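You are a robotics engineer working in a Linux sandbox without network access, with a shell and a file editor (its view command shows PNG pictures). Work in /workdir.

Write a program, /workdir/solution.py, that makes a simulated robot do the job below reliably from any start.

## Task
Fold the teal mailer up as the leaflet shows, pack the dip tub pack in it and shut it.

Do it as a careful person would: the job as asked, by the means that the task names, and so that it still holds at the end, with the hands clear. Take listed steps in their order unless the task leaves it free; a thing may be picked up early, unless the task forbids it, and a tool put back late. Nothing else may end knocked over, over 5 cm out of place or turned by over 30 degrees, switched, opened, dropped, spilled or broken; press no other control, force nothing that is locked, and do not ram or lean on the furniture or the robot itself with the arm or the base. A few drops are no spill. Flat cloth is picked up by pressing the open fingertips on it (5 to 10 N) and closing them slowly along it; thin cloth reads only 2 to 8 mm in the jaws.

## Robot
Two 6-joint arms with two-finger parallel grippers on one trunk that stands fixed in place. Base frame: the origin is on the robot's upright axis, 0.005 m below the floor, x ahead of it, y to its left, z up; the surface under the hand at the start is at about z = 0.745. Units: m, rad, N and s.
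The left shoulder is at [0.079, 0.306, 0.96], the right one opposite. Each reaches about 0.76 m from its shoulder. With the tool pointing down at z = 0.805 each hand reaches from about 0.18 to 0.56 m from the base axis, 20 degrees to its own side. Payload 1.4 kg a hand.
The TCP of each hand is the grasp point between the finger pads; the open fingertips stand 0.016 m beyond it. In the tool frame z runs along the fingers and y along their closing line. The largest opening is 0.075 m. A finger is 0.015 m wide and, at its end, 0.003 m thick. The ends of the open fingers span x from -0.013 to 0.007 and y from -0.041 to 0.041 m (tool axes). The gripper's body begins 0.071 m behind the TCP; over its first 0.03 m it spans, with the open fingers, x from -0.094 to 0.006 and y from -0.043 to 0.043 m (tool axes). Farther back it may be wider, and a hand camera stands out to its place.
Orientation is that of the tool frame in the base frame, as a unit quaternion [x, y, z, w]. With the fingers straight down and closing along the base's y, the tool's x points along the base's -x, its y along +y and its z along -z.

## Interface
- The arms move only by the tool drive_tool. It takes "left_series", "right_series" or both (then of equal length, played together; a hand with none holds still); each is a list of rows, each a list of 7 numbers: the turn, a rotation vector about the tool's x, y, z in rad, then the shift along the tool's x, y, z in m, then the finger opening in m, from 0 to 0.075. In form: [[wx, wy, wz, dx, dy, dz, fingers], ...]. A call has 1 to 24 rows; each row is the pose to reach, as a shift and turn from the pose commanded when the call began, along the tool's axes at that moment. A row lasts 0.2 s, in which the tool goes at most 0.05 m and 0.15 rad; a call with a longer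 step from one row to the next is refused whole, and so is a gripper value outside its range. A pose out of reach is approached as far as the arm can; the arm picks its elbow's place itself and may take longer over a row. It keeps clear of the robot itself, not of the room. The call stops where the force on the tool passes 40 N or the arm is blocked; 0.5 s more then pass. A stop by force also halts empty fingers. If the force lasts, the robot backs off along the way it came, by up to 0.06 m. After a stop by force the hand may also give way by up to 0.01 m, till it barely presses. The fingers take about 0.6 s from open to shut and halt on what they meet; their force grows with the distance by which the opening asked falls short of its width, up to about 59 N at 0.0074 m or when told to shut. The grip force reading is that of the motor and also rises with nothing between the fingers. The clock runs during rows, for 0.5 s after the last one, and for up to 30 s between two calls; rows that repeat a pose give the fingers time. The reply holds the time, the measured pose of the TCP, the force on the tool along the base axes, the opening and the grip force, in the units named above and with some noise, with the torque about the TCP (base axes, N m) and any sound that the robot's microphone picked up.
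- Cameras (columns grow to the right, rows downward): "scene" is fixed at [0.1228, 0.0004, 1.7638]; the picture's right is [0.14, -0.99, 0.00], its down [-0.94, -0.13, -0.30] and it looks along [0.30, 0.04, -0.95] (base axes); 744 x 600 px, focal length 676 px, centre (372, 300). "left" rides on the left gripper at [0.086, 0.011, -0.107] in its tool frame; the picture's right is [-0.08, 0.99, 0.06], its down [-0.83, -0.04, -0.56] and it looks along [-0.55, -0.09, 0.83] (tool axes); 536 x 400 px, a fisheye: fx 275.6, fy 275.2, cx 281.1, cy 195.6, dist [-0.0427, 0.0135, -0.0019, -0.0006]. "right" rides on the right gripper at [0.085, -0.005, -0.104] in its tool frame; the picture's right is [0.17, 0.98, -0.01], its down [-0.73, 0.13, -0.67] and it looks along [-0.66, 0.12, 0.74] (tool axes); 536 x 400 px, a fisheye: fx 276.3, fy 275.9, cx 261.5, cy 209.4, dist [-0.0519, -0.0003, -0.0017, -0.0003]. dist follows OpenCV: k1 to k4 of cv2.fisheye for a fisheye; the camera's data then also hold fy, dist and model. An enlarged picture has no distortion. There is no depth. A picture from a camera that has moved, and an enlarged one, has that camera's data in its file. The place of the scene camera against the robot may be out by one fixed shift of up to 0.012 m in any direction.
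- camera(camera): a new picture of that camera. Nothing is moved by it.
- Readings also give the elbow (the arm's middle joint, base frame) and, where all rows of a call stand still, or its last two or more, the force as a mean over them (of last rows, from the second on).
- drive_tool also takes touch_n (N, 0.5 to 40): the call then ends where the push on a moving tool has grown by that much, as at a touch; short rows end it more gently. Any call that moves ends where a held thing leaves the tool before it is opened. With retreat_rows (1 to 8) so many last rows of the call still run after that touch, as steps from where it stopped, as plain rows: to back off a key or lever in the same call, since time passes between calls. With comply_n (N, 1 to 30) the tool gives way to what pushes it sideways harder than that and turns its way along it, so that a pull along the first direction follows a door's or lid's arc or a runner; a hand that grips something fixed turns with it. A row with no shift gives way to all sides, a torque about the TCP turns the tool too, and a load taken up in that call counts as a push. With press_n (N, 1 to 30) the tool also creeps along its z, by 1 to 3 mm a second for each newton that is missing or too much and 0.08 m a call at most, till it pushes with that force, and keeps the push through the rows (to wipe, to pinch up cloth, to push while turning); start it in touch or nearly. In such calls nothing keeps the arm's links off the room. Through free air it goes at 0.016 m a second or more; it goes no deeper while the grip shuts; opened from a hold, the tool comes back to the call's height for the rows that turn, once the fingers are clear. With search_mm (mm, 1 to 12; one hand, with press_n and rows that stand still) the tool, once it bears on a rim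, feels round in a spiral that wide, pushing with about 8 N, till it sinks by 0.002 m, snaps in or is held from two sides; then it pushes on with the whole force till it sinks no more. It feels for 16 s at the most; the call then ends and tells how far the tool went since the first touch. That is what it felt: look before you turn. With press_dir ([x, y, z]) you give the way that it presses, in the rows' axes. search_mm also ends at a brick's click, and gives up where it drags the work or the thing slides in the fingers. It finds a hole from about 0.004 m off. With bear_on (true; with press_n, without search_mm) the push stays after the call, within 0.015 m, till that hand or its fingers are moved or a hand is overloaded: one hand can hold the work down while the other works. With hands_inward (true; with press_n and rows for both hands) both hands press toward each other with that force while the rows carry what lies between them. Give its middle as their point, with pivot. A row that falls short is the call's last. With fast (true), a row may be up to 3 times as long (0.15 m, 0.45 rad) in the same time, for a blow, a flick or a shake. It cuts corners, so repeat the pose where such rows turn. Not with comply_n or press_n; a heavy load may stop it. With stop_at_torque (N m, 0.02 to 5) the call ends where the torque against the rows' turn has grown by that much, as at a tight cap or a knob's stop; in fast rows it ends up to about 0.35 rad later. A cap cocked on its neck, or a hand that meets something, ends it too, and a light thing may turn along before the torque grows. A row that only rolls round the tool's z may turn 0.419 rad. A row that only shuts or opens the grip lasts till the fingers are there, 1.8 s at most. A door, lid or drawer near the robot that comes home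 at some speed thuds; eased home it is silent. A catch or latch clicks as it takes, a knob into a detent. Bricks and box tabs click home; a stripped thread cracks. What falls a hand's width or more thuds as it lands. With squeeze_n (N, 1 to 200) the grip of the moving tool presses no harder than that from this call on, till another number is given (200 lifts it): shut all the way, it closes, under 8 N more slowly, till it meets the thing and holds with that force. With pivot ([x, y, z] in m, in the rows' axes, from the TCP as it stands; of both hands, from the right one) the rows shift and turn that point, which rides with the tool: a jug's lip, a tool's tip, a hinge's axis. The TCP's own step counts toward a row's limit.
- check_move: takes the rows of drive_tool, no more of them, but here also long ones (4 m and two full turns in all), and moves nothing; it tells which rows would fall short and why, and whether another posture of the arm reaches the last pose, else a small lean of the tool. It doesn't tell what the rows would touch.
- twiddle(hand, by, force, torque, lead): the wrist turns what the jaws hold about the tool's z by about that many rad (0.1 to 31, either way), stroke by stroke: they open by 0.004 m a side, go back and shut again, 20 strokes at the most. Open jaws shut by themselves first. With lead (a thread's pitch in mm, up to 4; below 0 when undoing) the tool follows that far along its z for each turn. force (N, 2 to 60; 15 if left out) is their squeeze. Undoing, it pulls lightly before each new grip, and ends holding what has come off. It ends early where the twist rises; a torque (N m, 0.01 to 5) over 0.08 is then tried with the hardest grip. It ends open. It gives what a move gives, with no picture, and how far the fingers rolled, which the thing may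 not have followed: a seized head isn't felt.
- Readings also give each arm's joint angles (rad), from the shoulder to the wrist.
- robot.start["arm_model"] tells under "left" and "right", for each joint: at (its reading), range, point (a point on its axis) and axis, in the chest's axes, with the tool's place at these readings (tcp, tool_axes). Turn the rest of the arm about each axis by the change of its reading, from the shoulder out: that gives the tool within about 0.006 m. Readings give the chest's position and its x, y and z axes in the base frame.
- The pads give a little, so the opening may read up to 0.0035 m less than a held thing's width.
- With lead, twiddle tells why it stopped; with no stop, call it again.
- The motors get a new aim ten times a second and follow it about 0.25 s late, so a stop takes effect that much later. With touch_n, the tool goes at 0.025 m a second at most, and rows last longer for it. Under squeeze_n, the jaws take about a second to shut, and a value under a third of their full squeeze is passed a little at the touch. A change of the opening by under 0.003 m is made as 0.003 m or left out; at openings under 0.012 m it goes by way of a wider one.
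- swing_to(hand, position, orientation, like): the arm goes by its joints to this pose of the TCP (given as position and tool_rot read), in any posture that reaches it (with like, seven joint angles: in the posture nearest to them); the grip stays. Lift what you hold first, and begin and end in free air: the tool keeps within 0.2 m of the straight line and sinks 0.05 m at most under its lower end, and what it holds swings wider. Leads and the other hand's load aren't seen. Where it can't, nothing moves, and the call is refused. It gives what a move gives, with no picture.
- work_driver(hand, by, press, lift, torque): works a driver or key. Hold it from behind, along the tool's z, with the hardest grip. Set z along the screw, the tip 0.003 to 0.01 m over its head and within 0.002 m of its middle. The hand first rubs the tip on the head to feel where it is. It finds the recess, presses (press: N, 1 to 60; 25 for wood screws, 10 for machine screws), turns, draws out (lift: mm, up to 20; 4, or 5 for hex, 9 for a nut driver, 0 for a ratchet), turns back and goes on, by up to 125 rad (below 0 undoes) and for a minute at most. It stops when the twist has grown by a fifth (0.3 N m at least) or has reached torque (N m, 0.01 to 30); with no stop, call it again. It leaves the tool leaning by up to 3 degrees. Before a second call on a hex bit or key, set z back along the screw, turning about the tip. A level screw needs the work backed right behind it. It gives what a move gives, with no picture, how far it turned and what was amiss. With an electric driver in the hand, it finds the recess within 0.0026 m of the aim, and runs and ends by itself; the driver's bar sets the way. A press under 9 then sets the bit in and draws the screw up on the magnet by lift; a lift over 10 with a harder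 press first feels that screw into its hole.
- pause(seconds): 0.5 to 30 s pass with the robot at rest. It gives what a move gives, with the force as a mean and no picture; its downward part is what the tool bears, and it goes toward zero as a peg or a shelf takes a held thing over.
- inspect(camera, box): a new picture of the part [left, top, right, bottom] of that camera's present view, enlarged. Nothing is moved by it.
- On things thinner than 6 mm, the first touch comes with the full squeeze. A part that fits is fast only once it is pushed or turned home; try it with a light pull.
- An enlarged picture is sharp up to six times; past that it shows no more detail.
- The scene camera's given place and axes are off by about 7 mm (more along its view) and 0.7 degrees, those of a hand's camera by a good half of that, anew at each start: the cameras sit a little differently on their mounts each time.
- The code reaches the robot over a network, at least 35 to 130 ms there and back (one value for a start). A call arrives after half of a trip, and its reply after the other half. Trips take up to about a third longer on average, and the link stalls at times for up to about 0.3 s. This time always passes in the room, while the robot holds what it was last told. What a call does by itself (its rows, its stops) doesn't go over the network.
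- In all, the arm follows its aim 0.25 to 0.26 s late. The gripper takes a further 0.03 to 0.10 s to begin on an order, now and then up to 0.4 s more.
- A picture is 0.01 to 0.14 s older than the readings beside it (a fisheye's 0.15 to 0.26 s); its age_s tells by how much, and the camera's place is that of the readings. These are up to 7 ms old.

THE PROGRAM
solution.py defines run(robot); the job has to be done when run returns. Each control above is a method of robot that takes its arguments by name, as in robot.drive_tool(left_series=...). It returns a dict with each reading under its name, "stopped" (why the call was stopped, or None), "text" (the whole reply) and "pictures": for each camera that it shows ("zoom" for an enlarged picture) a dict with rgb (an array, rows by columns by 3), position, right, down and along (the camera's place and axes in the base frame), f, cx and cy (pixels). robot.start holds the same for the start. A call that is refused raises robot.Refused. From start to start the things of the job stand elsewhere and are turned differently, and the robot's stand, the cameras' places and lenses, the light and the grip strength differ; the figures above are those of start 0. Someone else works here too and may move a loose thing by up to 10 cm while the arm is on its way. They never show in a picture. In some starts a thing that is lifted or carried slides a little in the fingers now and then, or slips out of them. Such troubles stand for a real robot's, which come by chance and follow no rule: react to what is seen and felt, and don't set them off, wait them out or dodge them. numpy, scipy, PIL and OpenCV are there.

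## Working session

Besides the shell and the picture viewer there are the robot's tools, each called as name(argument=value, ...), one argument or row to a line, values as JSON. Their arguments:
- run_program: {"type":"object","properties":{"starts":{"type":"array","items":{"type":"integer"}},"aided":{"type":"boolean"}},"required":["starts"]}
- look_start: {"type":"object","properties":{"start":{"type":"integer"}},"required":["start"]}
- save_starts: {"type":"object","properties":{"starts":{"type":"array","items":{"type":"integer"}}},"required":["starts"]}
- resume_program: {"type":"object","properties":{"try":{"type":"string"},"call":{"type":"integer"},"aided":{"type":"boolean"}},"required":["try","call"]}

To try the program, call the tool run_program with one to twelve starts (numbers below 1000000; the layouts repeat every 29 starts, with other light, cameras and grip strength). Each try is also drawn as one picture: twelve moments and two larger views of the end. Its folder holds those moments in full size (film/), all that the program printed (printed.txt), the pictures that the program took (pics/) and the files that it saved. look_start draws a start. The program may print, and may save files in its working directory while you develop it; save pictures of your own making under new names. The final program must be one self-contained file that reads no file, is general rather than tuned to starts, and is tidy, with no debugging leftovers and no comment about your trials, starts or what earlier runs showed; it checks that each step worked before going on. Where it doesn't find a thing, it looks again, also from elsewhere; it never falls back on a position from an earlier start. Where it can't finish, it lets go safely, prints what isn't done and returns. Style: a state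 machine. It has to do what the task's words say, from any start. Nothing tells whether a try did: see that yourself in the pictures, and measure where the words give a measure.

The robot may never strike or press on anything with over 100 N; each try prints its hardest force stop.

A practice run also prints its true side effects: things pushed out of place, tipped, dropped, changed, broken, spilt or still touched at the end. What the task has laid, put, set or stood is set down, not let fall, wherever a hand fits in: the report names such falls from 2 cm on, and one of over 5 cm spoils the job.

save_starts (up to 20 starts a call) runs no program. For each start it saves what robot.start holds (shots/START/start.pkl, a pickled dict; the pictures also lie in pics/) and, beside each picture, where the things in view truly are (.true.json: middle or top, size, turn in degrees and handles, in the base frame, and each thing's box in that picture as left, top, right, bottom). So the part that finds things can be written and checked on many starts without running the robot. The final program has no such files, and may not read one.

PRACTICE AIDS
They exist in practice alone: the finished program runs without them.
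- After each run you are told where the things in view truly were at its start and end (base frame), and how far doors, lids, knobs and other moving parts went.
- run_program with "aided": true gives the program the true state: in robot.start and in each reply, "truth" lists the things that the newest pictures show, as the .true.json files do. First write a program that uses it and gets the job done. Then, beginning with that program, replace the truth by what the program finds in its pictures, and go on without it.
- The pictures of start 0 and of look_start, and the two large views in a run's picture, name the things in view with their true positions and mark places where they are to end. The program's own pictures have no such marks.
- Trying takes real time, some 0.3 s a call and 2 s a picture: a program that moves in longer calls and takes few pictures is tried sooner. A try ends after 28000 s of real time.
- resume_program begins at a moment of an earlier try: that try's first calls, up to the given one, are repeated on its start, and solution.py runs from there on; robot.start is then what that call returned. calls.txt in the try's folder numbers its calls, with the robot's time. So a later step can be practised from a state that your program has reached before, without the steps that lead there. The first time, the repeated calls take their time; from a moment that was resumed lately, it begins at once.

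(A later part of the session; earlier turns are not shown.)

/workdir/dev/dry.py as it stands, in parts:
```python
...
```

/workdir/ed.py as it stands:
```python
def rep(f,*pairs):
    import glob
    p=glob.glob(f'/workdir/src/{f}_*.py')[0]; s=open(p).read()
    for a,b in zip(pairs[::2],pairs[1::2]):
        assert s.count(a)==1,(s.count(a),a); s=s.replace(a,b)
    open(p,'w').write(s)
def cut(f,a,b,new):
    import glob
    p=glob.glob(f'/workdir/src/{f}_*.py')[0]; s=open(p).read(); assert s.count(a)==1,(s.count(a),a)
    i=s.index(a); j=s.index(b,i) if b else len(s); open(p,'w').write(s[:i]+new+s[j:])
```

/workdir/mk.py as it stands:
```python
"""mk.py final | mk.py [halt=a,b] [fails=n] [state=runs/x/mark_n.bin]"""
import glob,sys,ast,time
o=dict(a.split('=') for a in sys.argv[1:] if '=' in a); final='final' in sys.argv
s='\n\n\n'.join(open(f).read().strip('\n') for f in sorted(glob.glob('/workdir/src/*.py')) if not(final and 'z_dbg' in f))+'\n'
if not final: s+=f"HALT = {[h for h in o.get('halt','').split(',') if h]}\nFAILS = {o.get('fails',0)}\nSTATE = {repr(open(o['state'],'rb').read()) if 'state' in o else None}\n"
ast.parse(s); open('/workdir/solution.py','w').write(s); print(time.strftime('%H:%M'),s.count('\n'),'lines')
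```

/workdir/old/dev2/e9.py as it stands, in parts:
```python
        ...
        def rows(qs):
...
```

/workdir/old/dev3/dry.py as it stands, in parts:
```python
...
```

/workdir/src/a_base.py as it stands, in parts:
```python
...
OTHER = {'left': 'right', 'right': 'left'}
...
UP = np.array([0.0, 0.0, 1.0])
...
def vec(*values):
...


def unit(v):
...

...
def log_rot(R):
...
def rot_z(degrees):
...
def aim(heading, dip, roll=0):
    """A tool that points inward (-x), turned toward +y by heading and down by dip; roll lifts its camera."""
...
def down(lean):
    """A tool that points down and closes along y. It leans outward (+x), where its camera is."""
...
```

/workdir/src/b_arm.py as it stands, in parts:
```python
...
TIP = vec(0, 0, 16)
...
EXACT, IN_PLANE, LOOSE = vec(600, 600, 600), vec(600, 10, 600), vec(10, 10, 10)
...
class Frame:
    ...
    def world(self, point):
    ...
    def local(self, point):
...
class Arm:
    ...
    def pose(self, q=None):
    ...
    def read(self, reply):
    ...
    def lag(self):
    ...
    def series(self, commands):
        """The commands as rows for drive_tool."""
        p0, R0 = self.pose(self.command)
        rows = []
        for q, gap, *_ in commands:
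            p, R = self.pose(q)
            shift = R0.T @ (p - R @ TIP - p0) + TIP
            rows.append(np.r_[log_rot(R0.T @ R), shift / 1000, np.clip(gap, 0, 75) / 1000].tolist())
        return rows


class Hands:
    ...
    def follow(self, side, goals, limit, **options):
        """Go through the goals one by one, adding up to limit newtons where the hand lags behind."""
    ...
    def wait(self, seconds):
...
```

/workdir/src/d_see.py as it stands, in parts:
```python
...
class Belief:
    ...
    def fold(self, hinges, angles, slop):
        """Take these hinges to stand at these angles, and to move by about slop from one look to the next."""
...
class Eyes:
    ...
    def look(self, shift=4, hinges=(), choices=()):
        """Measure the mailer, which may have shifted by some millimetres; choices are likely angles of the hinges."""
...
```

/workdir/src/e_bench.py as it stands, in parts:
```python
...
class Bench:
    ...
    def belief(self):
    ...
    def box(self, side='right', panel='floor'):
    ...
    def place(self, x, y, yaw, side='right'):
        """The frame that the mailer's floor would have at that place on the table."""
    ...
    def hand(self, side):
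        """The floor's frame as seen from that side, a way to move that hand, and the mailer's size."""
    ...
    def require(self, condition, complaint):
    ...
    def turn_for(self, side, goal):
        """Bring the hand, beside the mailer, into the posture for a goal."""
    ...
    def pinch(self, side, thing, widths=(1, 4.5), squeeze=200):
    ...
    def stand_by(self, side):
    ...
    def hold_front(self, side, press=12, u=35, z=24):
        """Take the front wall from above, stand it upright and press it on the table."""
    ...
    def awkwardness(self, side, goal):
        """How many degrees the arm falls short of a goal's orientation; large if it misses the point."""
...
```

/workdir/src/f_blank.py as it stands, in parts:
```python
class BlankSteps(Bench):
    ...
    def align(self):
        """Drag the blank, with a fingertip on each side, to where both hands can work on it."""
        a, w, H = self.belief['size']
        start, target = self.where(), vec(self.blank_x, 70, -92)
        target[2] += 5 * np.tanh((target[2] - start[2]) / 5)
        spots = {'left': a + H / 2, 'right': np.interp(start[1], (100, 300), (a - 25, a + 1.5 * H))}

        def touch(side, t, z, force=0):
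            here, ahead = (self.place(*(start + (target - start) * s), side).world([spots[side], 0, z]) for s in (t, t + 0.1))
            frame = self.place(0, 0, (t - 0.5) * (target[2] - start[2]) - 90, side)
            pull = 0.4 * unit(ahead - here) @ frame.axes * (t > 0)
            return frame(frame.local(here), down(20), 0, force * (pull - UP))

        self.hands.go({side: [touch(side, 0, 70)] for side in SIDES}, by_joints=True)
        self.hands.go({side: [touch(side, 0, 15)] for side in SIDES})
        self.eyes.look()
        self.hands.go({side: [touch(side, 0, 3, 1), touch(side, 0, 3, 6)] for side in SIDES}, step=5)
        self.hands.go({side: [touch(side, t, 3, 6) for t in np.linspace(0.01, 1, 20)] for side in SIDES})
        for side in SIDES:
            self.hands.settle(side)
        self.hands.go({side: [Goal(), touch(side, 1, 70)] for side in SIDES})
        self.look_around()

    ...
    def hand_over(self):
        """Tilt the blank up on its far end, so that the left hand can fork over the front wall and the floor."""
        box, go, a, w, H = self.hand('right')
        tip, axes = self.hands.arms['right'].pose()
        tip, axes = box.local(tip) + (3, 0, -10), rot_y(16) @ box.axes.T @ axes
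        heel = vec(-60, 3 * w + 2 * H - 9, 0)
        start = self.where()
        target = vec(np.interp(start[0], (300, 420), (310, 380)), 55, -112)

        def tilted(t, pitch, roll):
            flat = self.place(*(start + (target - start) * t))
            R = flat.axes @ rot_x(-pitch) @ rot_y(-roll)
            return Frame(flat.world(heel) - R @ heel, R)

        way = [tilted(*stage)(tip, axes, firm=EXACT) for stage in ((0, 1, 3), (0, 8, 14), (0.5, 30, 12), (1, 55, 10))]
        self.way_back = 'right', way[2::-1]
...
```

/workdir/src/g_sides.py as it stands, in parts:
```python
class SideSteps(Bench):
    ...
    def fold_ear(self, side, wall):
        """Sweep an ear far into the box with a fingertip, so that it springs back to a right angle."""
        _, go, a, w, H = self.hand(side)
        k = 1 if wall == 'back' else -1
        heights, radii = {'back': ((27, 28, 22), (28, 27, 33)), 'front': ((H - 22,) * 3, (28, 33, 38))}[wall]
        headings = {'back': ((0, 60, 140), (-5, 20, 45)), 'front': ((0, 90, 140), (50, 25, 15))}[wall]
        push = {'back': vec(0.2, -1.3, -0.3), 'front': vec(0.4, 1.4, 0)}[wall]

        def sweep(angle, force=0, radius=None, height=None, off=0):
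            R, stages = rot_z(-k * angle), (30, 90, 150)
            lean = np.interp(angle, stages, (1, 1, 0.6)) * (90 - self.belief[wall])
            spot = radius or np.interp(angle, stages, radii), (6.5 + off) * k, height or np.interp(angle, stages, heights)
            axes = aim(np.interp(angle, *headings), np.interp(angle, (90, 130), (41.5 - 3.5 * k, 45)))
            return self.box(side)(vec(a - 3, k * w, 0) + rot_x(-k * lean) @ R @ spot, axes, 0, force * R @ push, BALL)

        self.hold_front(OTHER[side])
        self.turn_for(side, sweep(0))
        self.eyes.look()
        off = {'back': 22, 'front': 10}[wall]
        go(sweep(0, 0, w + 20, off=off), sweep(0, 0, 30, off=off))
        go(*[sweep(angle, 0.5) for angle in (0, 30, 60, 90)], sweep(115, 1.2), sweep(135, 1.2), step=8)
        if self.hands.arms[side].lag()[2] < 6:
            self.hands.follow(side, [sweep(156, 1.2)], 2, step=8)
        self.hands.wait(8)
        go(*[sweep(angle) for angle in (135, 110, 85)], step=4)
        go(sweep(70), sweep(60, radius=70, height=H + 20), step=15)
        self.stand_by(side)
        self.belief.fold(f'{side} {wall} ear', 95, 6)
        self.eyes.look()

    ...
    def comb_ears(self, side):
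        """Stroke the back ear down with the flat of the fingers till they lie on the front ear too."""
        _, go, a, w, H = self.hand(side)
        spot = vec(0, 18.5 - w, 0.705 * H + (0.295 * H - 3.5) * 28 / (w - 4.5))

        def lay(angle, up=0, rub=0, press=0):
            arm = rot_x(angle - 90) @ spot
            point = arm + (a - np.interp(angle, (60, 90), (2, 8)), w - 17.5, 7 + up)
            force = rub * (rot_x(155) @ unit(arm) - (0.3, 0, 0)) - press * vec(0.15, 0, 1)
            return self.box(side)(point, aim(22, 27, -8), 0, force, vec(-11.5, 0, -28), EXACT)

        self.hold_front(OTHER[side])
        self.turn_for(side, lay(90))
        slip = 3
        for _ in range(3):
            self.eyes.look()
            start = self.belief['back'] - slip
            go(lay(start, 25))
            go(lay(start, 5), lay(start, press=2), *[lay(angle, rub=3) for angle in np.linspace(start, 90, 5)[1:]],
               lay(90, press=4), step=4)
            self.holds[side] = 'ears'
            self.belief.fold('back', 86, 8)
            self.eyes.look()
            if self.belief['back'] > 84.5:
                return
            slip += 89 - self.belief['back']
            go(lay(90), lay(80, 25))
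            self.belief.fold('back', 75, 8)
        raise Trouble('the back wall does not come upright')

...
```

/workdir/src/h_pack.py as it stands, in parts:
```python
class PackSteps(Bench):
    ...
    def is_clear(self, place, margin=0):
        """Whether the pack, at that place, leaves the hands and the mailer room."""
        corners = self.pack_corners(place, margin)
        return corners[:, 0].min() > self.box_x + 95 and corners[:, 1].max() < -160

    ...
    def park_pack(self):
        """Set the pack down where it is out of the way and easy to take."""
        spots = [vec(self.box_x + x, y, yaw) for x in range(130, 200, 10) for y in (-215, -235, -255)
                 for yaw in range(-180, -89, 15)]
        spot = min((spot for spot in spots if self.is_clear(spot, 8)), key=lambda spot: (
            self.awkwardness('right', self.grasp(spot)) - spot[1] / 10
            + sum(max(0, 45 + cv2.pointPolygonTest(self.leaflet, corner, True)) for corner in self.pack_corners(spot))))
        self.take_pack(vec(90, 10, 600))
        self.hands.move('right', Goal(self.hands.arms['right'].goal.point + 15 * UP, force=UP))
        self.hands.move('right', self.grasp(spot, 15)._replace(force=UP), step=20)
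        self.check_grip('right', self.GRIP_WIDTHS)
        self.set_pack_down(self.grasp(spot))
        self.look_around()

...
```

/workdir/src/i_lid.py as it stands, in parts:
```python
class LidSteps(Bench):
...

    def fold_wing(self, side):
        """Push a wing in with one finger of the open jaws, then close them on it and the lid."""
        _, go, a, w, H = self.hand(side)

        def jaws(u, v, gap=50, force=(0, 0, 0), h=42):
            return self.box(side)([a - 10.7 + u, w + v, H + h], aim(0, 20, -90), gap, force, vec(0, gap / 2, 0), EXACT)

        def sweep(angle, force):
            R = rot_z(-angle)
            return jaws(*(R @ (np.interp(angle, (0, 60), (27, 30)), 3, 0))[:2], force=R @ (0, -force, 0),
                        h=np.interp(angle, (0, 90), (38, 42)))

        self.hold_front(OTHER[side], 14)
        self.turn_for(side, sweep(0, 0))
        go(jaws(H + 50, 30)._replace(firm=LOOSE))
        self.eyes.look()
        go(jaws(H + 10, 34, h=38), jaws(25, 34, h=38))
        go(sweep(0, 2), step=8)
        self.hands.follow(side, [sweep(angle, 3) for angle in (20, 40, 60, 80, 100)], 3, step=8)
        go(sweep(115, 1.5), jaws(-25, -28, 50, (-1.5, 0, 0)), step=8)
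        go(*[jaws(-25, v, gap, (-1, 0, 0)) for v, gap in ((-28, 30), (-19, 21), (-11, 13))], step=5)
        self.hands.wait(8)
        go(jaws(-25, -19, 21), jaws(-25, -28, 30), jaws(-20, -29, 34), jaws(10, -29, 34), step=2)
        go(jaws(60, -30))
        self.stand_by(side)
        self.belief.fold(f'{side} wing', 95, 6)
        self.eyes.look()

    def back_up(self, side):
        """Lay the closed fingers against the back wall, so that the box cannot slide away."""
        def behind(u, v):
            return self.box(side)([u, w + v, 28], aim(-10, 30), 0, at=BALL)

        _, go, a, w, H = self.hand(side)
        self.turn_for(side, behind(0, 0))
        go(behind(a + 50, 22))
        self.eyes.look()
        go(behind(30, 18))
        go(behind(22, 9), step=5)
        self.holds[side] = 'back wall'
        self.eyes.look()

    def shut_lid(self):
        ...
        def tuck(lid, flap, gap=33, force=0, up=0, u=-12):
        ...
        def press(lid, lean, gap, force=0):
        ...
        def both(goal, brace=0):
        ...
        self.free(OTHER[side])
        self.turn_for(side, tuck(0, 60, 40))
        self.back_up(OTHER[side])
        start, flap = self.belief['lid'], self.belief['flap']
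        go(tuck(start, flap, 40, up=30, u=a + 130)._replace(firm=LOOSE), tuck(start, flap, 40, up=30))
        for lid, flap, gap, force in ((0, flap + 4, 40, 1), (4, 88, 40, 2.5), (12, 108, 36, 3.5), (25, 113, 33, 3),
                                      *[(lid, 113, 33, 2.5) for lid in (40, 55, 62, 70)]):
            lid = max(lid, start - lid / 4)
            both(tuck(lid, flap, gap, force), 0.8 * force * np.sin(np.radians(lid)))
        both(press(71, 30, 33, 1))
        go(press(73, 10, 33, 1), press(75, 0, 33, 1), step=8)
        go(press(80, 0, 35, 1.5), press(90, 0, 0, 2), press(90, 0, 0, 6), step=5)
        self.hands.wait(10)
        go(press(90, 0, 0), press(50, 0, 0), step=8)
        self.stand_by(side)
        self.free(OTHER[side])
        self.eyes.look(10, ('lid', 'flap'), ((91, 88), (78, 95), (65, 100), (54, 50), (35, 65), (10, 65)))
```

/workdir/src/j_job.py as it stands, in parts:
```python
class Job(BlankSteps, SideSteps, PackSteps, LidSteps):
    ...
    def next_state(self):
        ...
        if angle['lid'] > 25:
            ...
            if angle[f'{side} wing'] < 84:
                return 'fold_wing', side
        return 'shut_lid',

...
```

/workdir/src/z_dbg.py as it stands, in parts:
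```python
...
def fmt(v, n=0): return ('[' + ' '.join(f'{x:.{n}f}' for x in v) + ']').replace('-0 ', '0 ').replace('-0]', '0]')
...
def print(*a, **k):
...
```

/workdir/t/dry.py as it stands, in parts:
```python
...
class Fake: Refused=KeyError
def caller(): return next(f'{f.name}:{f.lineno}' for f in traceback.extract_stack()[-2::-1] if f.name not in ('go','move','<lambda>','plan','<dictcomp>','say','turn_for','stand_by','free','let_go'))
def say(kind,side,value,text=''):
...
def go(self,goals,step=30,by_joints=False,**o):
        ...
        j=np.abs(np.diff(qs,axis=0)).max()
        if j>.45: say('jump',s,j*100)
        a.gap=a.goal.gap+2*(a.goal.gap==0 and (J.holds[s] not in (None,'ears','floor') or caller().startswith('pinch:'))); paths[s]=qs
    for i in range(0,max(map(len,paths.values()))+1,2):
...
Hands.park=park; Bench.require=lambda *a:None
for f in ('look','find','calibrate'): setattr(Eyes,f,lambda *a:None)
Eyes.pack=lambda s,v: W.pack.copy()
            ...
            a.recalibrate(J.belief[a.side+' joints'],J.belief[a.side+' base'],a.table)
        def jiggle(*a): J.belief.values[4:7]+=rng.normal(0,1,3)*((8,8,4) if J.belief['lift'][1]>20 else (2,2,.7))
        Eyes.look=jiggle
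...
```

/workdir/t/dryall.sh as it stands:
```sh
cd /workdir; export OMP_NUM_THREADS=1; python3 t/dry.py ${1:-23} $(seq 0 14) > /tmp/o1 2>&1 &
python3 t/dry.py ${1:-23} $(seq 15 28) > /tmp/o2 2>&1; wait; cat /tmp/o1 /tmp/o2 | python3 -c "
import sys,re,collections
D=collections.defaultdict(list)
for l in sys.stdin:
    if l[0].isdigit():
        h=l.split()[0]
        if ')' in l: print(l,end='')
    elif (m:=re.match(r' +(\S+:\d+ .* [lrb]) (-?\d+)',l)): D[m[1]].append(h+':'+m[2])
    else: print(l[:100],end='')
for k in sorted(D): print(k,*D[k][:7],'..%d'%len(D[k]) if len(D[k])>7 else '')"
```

```bash
cd /workdir && cp -r src old_src_087 && python3 - <<'E'
from ed import *
rep('b','''        rows = []
        for q, gap, *_ in commands:
            p, R = self.pose(q)
            shift = R0.T @ (p - R @ TIP - p0) + TIP
            rows.append(np.r_[log_rot(R0.T @ R), shift / 1000, np.clip(gap, 0, 75) / 1000].tolist())
''','''        rows, turn = [], np.zeros(3)
        for q, gap, *_ in commands:
            p, R = self.pose(q)
            shift, shortest = R0.T @ (p - R @ TIP - p0) + TIP, log_rot(R0.T @ R)
            turn = shortest - 2 * np.pi * unit(shortest) * (np.linalg.norm(shortest - turn) > np.pi)
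            rows.append(np.r_[turn, shift / 1000, np.clip(gap, 0, 75) / 1000].tolist())
''')
rep('g','go(sweep(0, 0, w + 20, off=off), sweep(0, 0, 30, off=off))','go(sweep(0, 0, w + 20, 52, off), sweep(0, 0, 30, H - 20, off))',
 'slip = 3\n        for _ in range(3):','slip = 2\n        for _ in range(4):',
 "if self.belief['back'] > 84.5:","if 84.5 < self.belief['back'] < 89.7:",
 "slip += 89 - self.belief['back']","slip += 88 - self.belief['back']")
rep('h',"corners[:, 1].max() < -160","corners[:, 1].max() < -190","for y in (-215, -235, -255)","for y in (-235, -255, -275)")
cut('i','    def fold_wing','    def back_up','''    def crease_wing(self, side):
        """Pinch a wing and twist it through the stiff first part of its fold."""
        def grip(angle, radius=20, gap=0):
            point = vec(a - 10.7, w, H + 58) + rot_z(-angle) @ (radius, 0, 0)
            return self.box(side)(point, aim(angle, 15, -90), gap, firm=EXACT)

        _, go, a, w, H = self.hand(side)
        self.hold_front(OTHER[side], 14)
        self.turn_for(side, grip(0, gap=40))
        go(grip(0, H + 50, 40)._replace(firm=LOOSE))
        self.eyes.look()
        angle = self.belief[f'{side} wing']
        go(grip(angle, H + 5, 40), grip(angle, gap=40), step=15)
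        self.pinch(side, 'wing')
        go(grip(30), grip(45), grip(58), step=6)
        self.hands.wait(3)
        go(grip(35), grip(32, gap=30), grip(32, H + 10, 30), step=12)
        self.holds[side] = None
        self.belief.fold(f'{side} wing', 30, 6)
        self.eyes.look()

    def fold_wing(self, side):
        """Push a wing in with one finger of the open jaws, then close them on it and the lid."""
        _, go, a, w, H = self.hand(side)

        def jaws(u, v, gap=50, force=(0, 0, 0)):
            return self.box(side)([a - 10.7 + u, w + v, H + 44], aim(0, 20, -90), gap, force, vec(0, gap / 2, 0), EXACT)

        def sweep(angle, force):
            R = rot_z(-angle)
            return jaws(*(R @ (28, 3, 0))[:2], force=R @ (0, -force, 0))

        self.hold_front(OTHER[side], 14)
        self.turn_for(side, sweep(0, 0))
        go(jaws(H + 50, 15)._replace(firm=LOOSE))
        self.eyes.look()
        go(jaws(H + 10, 15), jaws(26, 15))
        go(sweep(30, 0), step=8)
        self.hands.follow(side, [sweep(angle, 2) for angle in (55, 80, 100)], 2, step=8)
        go(sweep(115, 1.5), jaws(-25, -28, 50, (-1.5, 0, 0)), step=8)
        go(*[jaws(-25, v, gap, (-1, 0, 0)) for v, gap in ((-28, 30), (-19, 21), (-11, 13))], step=5, squeeze_n=15)
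        self.hands.wait(8)
        self.require(self.hands.arms[side].gap < 20, f'the {side} wing stands across the jaws')
        go(jaws(-25, -19, 21), jaws(-25, -28, 30), jaws(-20, -29, 34), jaws(10, -29, 34), step=2, squeeze_n=200)
        go(jaws(60, -30))
        self.stand_by(side)
        self.eyes.look(4, f'{side} wing', (97, 50))

''')
rep('i','''            both(tuck(lid, flap, gap, force), 0.8 * force * np.sin(np.radians(lid)))
''','''            both(tuck(lid, flap, gap, force), 0.8 * force * np.sin(np.radians(lid)))
            self.require(np.linalg.norm(self.hands.arms[side].lag()) < 20, 'the lid does not swing down')
''','''        go(press(73, 10, 33, 1), press(75, 0, 33, 1), step=8)
        go(press(80, 0, 35, 1.5), press(90, 0, 0, 2), press(90, 0, 0, 6), step=5)
        self.hands.wait(10)
        go(press(90, 0, 0), press(50, 0, 0), step=8)
''','''        go(press(73, 10, 36, 1), press(75, 0, 42, 1), step=8)
        go(press(80, -4, 42, 1.5), press(90, -4, 42, 2), press(90, -4, 42, 7), step=5)
        self.hands.wait(10)
        go(press(90, -4, 42), press(50, 0, 42), step=8)
''')
rep('j',"return 'fold_wing', side","return 'fold_wing' if angle[f'{side} wing'] > 18 else 'crease_wing', side")
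E
sed -i 's/, step=5, squeeze_n=15)/, step=5)/; s/, step=2, squeeze_n=200)/, step=2)/' src/i_lid.py
NOISE=1 sh t/dryall.sh
```

```text
0 [326 260 -92] pack[425 19 107]>[573 -235 180] x326/383 ('fold_wing', 'right')
1 [299 76 -94] pack[599 -197 151]>[576 -235 180] x300/396 ('fold_wing', 'right')
2 [427 155 -77] pack[459 -153 -166]>[610 -235 180] x420/420 ('fold_wing', 'right')
3 [472 74 -62] pack[669 -263 -84]>[600 -235 180] x420/420 ('fold_wing', 'right')
4 [307 120 -111] pack[362 -157 137]>[581 -235 180] x307/401 ('fold_wing', 'right')
5 [395 217 -84] pack[478 -127 15]>[575 -235 180] x395/395 ('fold_wing', 'right')
6 [298 27 -128] pack[318 -253 135]>[569 -275 180] x298/389 ('fold_wing', 'right')
7 [427 291 -92] pack[456 -124 -47]>[610 -235 180] x420/420 ('fold_wing', 'right')
8 [456 311 -122] pack[659 -42 66]>[600 -235 180] x420/420 ('fold_wing', 'right')
9 [467 154 -111] pack[407 -168 -23]>[600 -235 180] x420/420 ('fold_wing', 'right')
10 [321 118 -134] pack[481 -241 -45]>[571 -235 180] x321/381 ('fold_wing', 'right')
11 [264 107 -88] pack[358 -185 174]>[570 -235 180] x300/380 ('fold_wing', 'right')
12 [460 180 -93] pack[574 -75 39]>[610 -235 180] x420/420 ('fold_wing', 'right')
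13 [273 224 -87] pack[379 -180 -25]>[585 -235 180] x300/405 ('fold_wing', 'right')
14 [406 212 -101] pack[475 -90 27]>[586 -235 180] x406/406 ('fold_wing', 'right')
15 [409 236 -84] pack[461 -148 -6]>[599 -235 180] x408/409 ('fold_wing', 'right')
16 [344 105 -84] pack[301 -215 -145]>[582 -235 180] x344/392 ('fold_wing', 'right')
17 [342 68 -120] pack[456 -249 102]>[573 -235 180] x342/383 ('fold_wing', 'right')
18 [302 122 -99] pack[383 -218 -179]>[584 -235 180] x302/394 ('fold_wing', 'right')
19 [263 188 -94] pack[364 -80 14]>[564 -235 180] x300/384 ('fold_wing', 'right')
20 [465 197 -97] pack[661 -25 73]>[610 -235 180] x420/420 ('fold_wing', 'right')
21 [444 167 -114] pack[443 -139 -4]>[610 -235 180] x420/420 ('fold_wing', 'right')
22 [337 318 -140] pack[325 29 -80]>[584 -235 180] x310/394 ('fold_wing', 'right')
23 [350 74 -90] pack[331 -248 127]>[535 -275 -90] x347/375 ('fold_wing', 'right')
24 [435 63 -103] pack[383 -281 33]>[610 -235 180] x420/420 ('fold_wing', 'right')
25 [331 212 -97] pack[366 -57 -155]>[569 -235 180] x331/379 ('fold_wing', 'right')
26 [373 218 -91] pack[515 -86 -66]>[578 -235 180] x373/388 ('fold_wing', 'right')
27 [397 172 -79] pack[422 -145 -92]>[587 -235 180] x397/397 ('fold_wing', 'right')
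28 [445 156 -103] pack[523 -228 104]>[610 -235 180] x420/420 ('fold_wing', 'right')
align:46 dev r 22:43 
align:48 dev r 22:45 
align:49 dev r 22:43 
align:49 jump r 22:60 
crease_wing:45 UNMET r 1:245 2:0 10:0 13:0 24:0 25:0 
crease_wing:45 dev r 1:64 
crease_wing:45 jump r 2:159 10:153 13:147 24:149 25:144 
crease_wing:47 UNMET r 1:208 
crease_wing:47 dev r 1:43 
fold_ear:25 LEAFLET l 4:29 13:-12 22:7 
fold_ear:25 LEAFLET r 6:-1 
fold_ear:25 PACK r 9:-10 11:-14 13:-14 17:-14 19:-7 20:-15 
fold_ear:25 jump l 12:47 20:50 
fold_ear:25 jump r 8:47 20:51 
fold_ear:26 LEAFLET l 4:29 13:-12 22:6 
fold_ear:26 LEAFLET r 6:-1 
fold_ear:26 PACK r 8:-12 9:-10 17:-14 19:-7 20:-10 24:-15 
fold_ear:26 jump l 12:73 
fold_ear:26 jump r 8:61 20:90 
fold_ear:30 ARMS b 6:-1 
follow:277 ARMS b 6:-1 
hand_over:120 UNMET r 18:18 
park_pack:67 jump r 3:90 
take_pack:47 LEAFLET r 6:-14 
take_pack:47 dev r 8:37 20:44 
```

```bash
cd /workdir && python3 - <<'E'
from ed import *
rep('g',"(-5, 20, 45)","(5, 22, 45)","{'back': 22,","{'back': 20,")
s=open('t/dry.py').read()
s=s.replace("for f in ('look','find','calibrate'): setattr(Eyes,f,lambda *a:None)","for f in ('find','calibrate'): setattr(Eyes,f,lambda *a:None)\ndef look0(e,shift=0,hinges=(),choices=()):\n    if choices: e.belief.fold(hinges,choices[0],4)\nEyes.look=look0")
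s=s.replace("def jiggle(*a): J","def jiggle(*a): look0(*a); J")
s=s.replace("if j>.45: say('jump',s,j*100)","if j>.45: say('jump',s,j*100)\n        if os.environ.get('SHOW') and any(f.name==os.environ['SHOW'] for f in traceback.extract_stack()): print(caller(),s[0],fmt(qs[-1],2))")
open('t/dry.py','w').write(s)
E
NOISE=1 SHOW=crease_wing python3 t/dry.py 25 1 | head -30; python3 - <<'E'
import pickle,numpy as np
s=pickle.load(open('/workdir/shots/1/start.pkl','rb')); print(s['arm_model']['right']['range'])
E
```

```text
hold_front:103 r [0.72 0.23 2.29 0.19 1.94 0.52]
hold_front:103 r [0.15 -0.15 2.48 0.28 1.63 0.02]
hold_front:104 l [0.18 -0.02 2.29 0.62 1.27 -1.35]
hold_front:107 l [0.77 0.40 1.98 0.49 1.33 -0.75]
hold_front:108 l [0.81 0.59 1.98 0.29 1.34 -0.71]
pinch:52 l [0.81 0.59 1.98 0.29 1.34 -0.71]
hold_front:111 l [0.81 0.59 1.97 0.30 1.34 -0.71]
crease_wing:39 r [-0.34 0.42 2.03 1.13 0.50 -1.97]
crease_wing:40 r [-0.12 0.79 1.60 1.16 0.33 -1.97]
crease_wing:43 r [0.08 0.72 1.74 0.68 0.27 -1.56]
pinch:52 r [0.08 0.72 1.74 0.68 0.27 -1.56]
crease_wing:45 r [0.14 0.73 1.76 0.87 0.28 -1.73]
crease_wing:47 r [0.05 0.40 2.62 -0.90 0.61 -0.46]
hold_front:103 l [0.76 0.39 1.96 0.52 1.32 -0.76]
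hold_front:103 l [0.18 0.13 2.12 0.82 1.23 -1.36]
hold_front:104 r [0.04 0.05 2.19 0.82 1.22 -1.69]
hold_front:107 r [0.64 0.39 1.97 0.65 1.28 -1.05]
hold_front:108 r [0.69 0.56 1.99 0.45 1.29 -1.00]
pinch:52 r [0.69 0.56 1.99 0.45 1.29 -1.00]
centre:87 r [0.74 0.60 1.92 0.44 1.32 -0.88]
hold_front:111 r [0.73 0.61 1.90 0.47 1.31 -0.89]
crease_wing:39 l [-0.35 0.40 2.13 1.01 0.47 -1.97]
crease_wing:40 l [-0.12 0.75 1.74 1.02 0.30 -1.97]
crease_wing:43 l [0.10 0.60 2.03 0.16 0.28 -1.22]
pinch:52 l [0.10 0.60 2.03 0.16 0.28 -1.22]
crease_wing:45 l [0.54 0.44 2.80 -1.42 1.56 -0.01]
crease_wing:47 l [0.11 0.39 2.77 -1.19 0.71 -0.32]
1 [299 76 -94] pack[599 -197 151]>[576 -235 180] x300/396 
    crease_wing:45 UNMET r 245 [0.1 0.7 1.8 0.8 0.3 -1.7]
    crease_wing:45 dev r 64 [-62 1 -15]
[[-2.58309, 3.01942], [-1.53589, 2.05949], [0.0, 0.0], [0.03491, 3.05433], [-1.53589, 1.53589], [0.03491, 3.10669], [-2.05949, 2.05949]]
```

```bash
cd /workdir && for d in 32 42; do sed -i -E "s/aim\(angle, [0-9]+, -90\), gap, firm=EXACT/aim(angle, $d, -90), gap, firm=EXACT/; s/def grip\(angle, radius=20/def grip(angle, radius=26/" src/i_lid.py; for n in 1 24 23; do NOISE=1 SHOW=crease_wing python3 t/dry.py 25 $n | grep -E "crease_wing:4[35] r|^ " | tr '\n' ' '; echo; done; done
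```

```text
crease_wing:43 r [0.15 0.62 1.72 0.74 0.57 -1.47] crease_wing:45 r [0.45 0.20 2.53 -0.53 1.43 -0.15] 
crease_wing:43 r [0.12 0.63 1.67 0.66 0.59 -1.40] crease_wing:45 r [0.42 0.22 2.48 -0.57 1.47 -0.11]     fold_ear:25 PACK r -14      fold_ear:26 PACK r -13  
crease_wing:43 r [0.14 0.58 1.70 0.72 0.51 -1.39] crease_wing:45 r [0.44 0.14 2.52 -0.54 1.37 -0.07] 
crease_wing:43 r [0.21 0.58 1.68 0.79 0.75 -1.41] crease_wing:45 r [0.46 0.20 2.36 -0.18 1.46 -0.16] 
crease_wing:43 r [0.18 0.60 1.63 0.72 0.77 -1.35] crease_wing:45 r [0.43 0.23 2.30 -0.22 1.49 -0.12]     fold_ear:25 PACK r -14      fold_ear:26 PACK r -13  
crease_wing:43 r [0.20 0.55 1.66 0.76 0.69 -1.33] crease_wing:45 r [0.45 0.15 2.33 -0.19 1.40 -0.09] 
```

```bash
cd /workdir && sed -i -E "s/aim\(angle, [0-9]+, -90\), gap, firm=EXACT/aim(angle, 38, -90), gap, firm=EXACT/" src/i_lid.py && python3 - <<'E'
from ed import *
cut('f',"        spots = {'left': a + H / 2","        self.hands.go({side: [touch(side, 0, 70)]",'''        spots = {'left': [(a + H / 2, 0)],
                 'right': [(np.interp(start[1], (100, 300), (a - 25, a + 1.5 * H)), 0), (a + 10, 2 * w + H)]}

        def touch(side, t, z, force=0):
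            here, ahead = (self.place(*(start + (target - start) * s), side).world([*spots[side][0], z]) for s in (t, t + 0.1))
            frame = self.place(0, 0, (t - 0.5) * (target[2] - start[2]) - 90, side)
            pull = 0.4 * unit(ahead - here) @ frame.axes * (t > 0)
            return frame(frame.local(here), down(20), 0, force * (pull - UP))

        if self.awkwardness('right', touch('right', 0, 3)) > 22:
            spots['right'].reverse()
''')
E
for z in 0 1 2; do NOISE=$z python3 t/dry.py 20 22 8 18 | grep -v -E "PACK|^[0-9]"| tr '\n' ' '; echo; done; NOISE=1 SHOW=hand_over python3 t/dry.py 25 18 | grep " l "
```

```text
Traceback (most recent call last):
  File "/workdir/t/dry.py", line 75, in <module>
    J.tries[st]+=1; getattr(J,st[0])(*st[1:])
                    ~~~~~~~~~~~~~~~~^^^^^^^^^
  File "/workdir/src/f_blank.py", line 46, in align
    if self.awkwardness('right', touch('right', 0, 3)) > 22:
       ~~~~~~~~~~~~~~~~^^^^^^^^^^^^^^^^^^^^^^^^^^^^^^^
  File "/workdir/src/e_bench.py", line 132, in awkwardness
    q, unmet = arm.solve(goal)
               ~~~~~~~~~^^^^^^
  File "/workdir/src/b_arm.py", line 129, in solve
    errors, slopes = self.misfit(q, goal)
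                     ~~~~~~~~~~~^^^^^^^^^
  File "/workdir/src/b_arm.py", line 115, in misfit
    errors = np.r_[3 * (point - goal.point), goal.firm * log_rot(goal.axes.T @ R), low, near, 300 * past]
                                             ~~~~~~~~~~^~~~~~~~~~~~~~~~~~~~~~~~~~
TypeError: unsupported operand type(s) for *: 'NoneType' and 'float'
Traceback (most recent call last):
  File "/workdir/t/dry.py", line 75, in <module>
    J.tries[st]+=1; getattr(J,st[0])(*st[1:])
                    ~~~~~~~~~~~~~~~~^^^^^^^^^
  File "/workdir/src/f_blank.py", line 46, in align
    if self.awkwardness('right', touch('right', 0, 3)) > 22:
       ~~~~~~~~~~~~~~~~^^^^^^^^^^^^^^^^^^^^^^^^^^^^^^^
  File "/workdir/src/e_bench.py", line 132, in awkwardness
    q, unmet = arm.solve(goal)
               ~~~~~~~~~^^^^^^
  File "/workdir/src/b_arm.py", line 129, in solve
    errors, slopes = self.misfit(q, goal)
                     ~~~~~~~~~~~^^^^^^^^^
  File "/workdir/src/b_arm.py", line 115, in misfit
    errors = np.r_[3 * (point - goal.point), goal.firm * log_rot(goal.axes.T @ R), low, near, 300 * past]
                                             ~~~~~~~~~~^~~~~~~~~~~~~~~~~~~~~~~~~~
TypeError: unsupported operand type(s) for *: 'NoneType' and 'float'
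Traceback (most recent call last):
  File "/workdir/t/dry.py", line 75, in <module>
    J.tries[st]+=1; getattr(J,st[0])(*st[1:])
                    ~~~~~~~~~~~~~~~~^^^^^^^^^
  File "/workdir/src/f_blank.py", line 46, in align
    if self.awkwardness('right', touch('right', 0, 3)) > 22:
       ~~~~~~~~~~~~~~~~^^^^^^^^^^^^^^^^^^^^^^^^^^^^^^^
  File "/workdir/src/e_bench.py", line 132, in awkwardness
    q, unmet = arm.solve(goal)
               ~~~~~~~~~^^^^^^
  File "/workdir/src/b_arm.py", line 129, in solve
    errors, slopes = self.misfit(q, goal)
                     ~~~~~~~~~~~^^^^^^^^^
  File "/workdir/src/b_arm.py", line 115, in misfit
    errors = np.r_[3 * (point - goal.point), goal.firm * log_rot(goal.axes.T @ R), low, near, 300 * past]
                                             ~~~~~~~~~~^~~~~~~~~~~~~~~~~~~~~~~~~~
TypeError: unsupported operand type(s) for *: 'NoneType' and 'float'
Traceback (most recent call last):
  File "/workdir/t/dry.py", line 75, in <module>
    J.tries[st]+=1; getattr(J,st[0])(*st[1:])
                    ~~~~~~~~~~~~~~~~^^^^^^^^^
  File "/workdir/src/f_blank.py", line 46, in align
    if self.awkwardness('right', touch('right', 0, 3)) > 22:
       ~~~~~~~~~~~~~~~~^^^^^^^^^^^^^^^^^^^^^^^^^^^^^^^
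  File "/workdir/src/e_bench.py", line 132, in awkwardness
    q, unmet = arm.solve(goal)
               ~~~~~~~~~^^^^^^
  File "/workdir/src/b_arm.py", line 129, in solve
    errors, slopes = self.misfit(q, goal)
                     ~~~~~~~~~~~^^^^^^^^^
  File "/workdir/src/b_arm.py", line 115, in misfit
    errors = np.r_[3 * (point - goal.point), goal.firm * log_rot(goal.axes.T @ R), low, near, 300 * past]
                                             ~~~~~~~~~~^~~~~~~~~~~~~~~~~~~~~~~~~~
TypeError: unsupported operand type(s) for *: 'NoneType' and 'float'
```

```bash
cd /workdir && sed -i 's/down(20), 0, force \* (pull - UP))/down(20), 0, force * (pull - UP), firm=LOOSE)/' src/f_blank.py; (for z in 0 1 2; do NOISE=$z python3 t/dry.py 20 22 8 18 | grep -v -E "PACK|^[0-9]"| tr '\n' ' '; echo; done; NOISE=1 SHOW=hand_over python3 t/dry.py 25 18 | grep " l ") 2>&1 | tail -20
```

```text
    take_pack:47 dev r 31 [0 -31 0] 
    take_pack:47 dev r 37 [1 -37 0]     hand_over:123 UNMET r 18 [-0.2 0.6 1.8 1.4 0.2 0.3] 
    take_pack:47 dev r 25 [0 -25 0] 
hand_over:130 l [0.02 -0.16 1.65 1.15 1.16 -1.64]
hand_over:131 l [0.80 -0.10 1.68 0.94 1.63 -1.00]
hand_over:132 l [0.78 0.12 1.77 0.64 1.62 -1.01]
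pinch:52 l [0.78 0.12 1.77 0.64 1.62 -1.01]
```

```bash
cd /workdir && for n in 18 1 11 24; do NOISE=1 SHOW=fold_back python3 t/dry.py 25 $n | grep -E "(pinch_strip|hand_over).* r " | cut -c1-70 | tail -5; done
```

```text
pinch_strip:102 r [0.09 0.77 2.29 0.16 0.46 0.00]
hand_over:123 r [-0.17 0.59 1.84 1.48 0.17 0.24]
hand_over:135 r [-0.41 0.45 1.91 1.45 0.29 0.31]
hand_over:136 r [-0.50 0.43 1.84 1.34 0.69 -0.57]
    hand_over:123 UNMET r 18 [-0.2 0.6 1.8 1.4 0.2 0.3]
pinch_strip:101 r [0.17 0.82 2.35 -0.19 0.44 0.27]
pinch_strip:102 r [0.17 0.82 2.34 -0.15 0.47 0.24]
hand_over:123 r [-0.11 0.68 1.81 1.33 0.16 0.36]
hand_over:135 r [-0.33 0.60 1.83 1.45 0.28 0.26]
hand_over:136 r [-0.43 0.51 1.78 1.29 0.67 -0.51]
pinch_strip:101 r [0.04 0.82 2.51 -0.72 0.51 0.47]
pinch_strip:102 r [0.04 0.80 2.49 -0.64 0.56 0.43]
hand_over:123 r [-0.19 0.44 1.83 0.95 0.38 0.86]
hand_over:135 r [-0.38 0.52 1.63 1.45 0.44 0.45]
hand_over:136 r [-0.41 0.58 1.67 1.22 0.69 -0.44]
pinch_strip:101 r [0.04 0.89 2.18 -0.47 0.51 0.49]
pinch_strip:102 r [0.05 0.87 2.17 -0.39 0.56 0.45]
hand_over:123 r [-0.15 0.52 1.70 0.94 0.38 0.93]
hand_over:135 r [-0.33 0.61 1.48 1.45 0.42 0.52]
hand_over:136 r [-0.46 0.49 1.81 1.25 0.71 -0.54]
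```

```bash
cd /workdir && sed -i 's/(310, 380)), 55, -112)/(310, 380)), 55, -116)/' src/f_blank.py; for z in 1 3; do NOISE=$z sh t/dryall.sh; echo; done; python3 mk.py fails=2
```

```text
back_up:86 jump r 12:45 
fold_ear:25 LEAFLET l 4:0 
fold_ear:25 PACK r 2:-13 3:-15 4:-14 5:-13 8:-14 10:-15 11:-12 ..20
fold_ear:26 LEAFLET l 4:-0 
fold_ear:26 PACK r 5:-13 8:-11 11:-11 13:-13 15:-13 17:-14 19:-15 ..10
fold_ear:30 ARMS b 6:-1 
follow:277 ARMS b 6:-1 
park_pack:67 jump r 3:90 
shut_lid:115 dev l 0:24 11:24 
shut_lid:127 jump r 12:45 
take_pack:47 LEAFLET r 6:-14 
take_pack:47 dev r 8:37 20:44 

fold_ear:25 LEAFLET l 22:-12 
fold_ear:25 LEAFLET r 6:3 
fold_ear:25 PACK r 0:-10 2:-10 3:-11 4:-13 5:-14 7:-13 8:-15 ..20
fold_ear:26 LEAFLET r 6:3 
fold_ear:26 PACK r 0:-11 2:-8 3:-11 4:-15 7:-13 8:-14 11:-12 ..13
fold_flap:22 ARMS b 23:-2 
fold_flap:24 ARMS b 23:-2 
fold_front:190 UNMET l 6:17 
park_pack:67 jump r 3:90 
shut_lid:115 dev l 13:24 
shut_lid:127 jump l 28:47 
shut_lid:127 jump r 2:48 4:48 
take_pack:47 LEAFLET r 6:-13 
take_pack:47 dev r 8:33 20:34 

18:10 1760 lines
```

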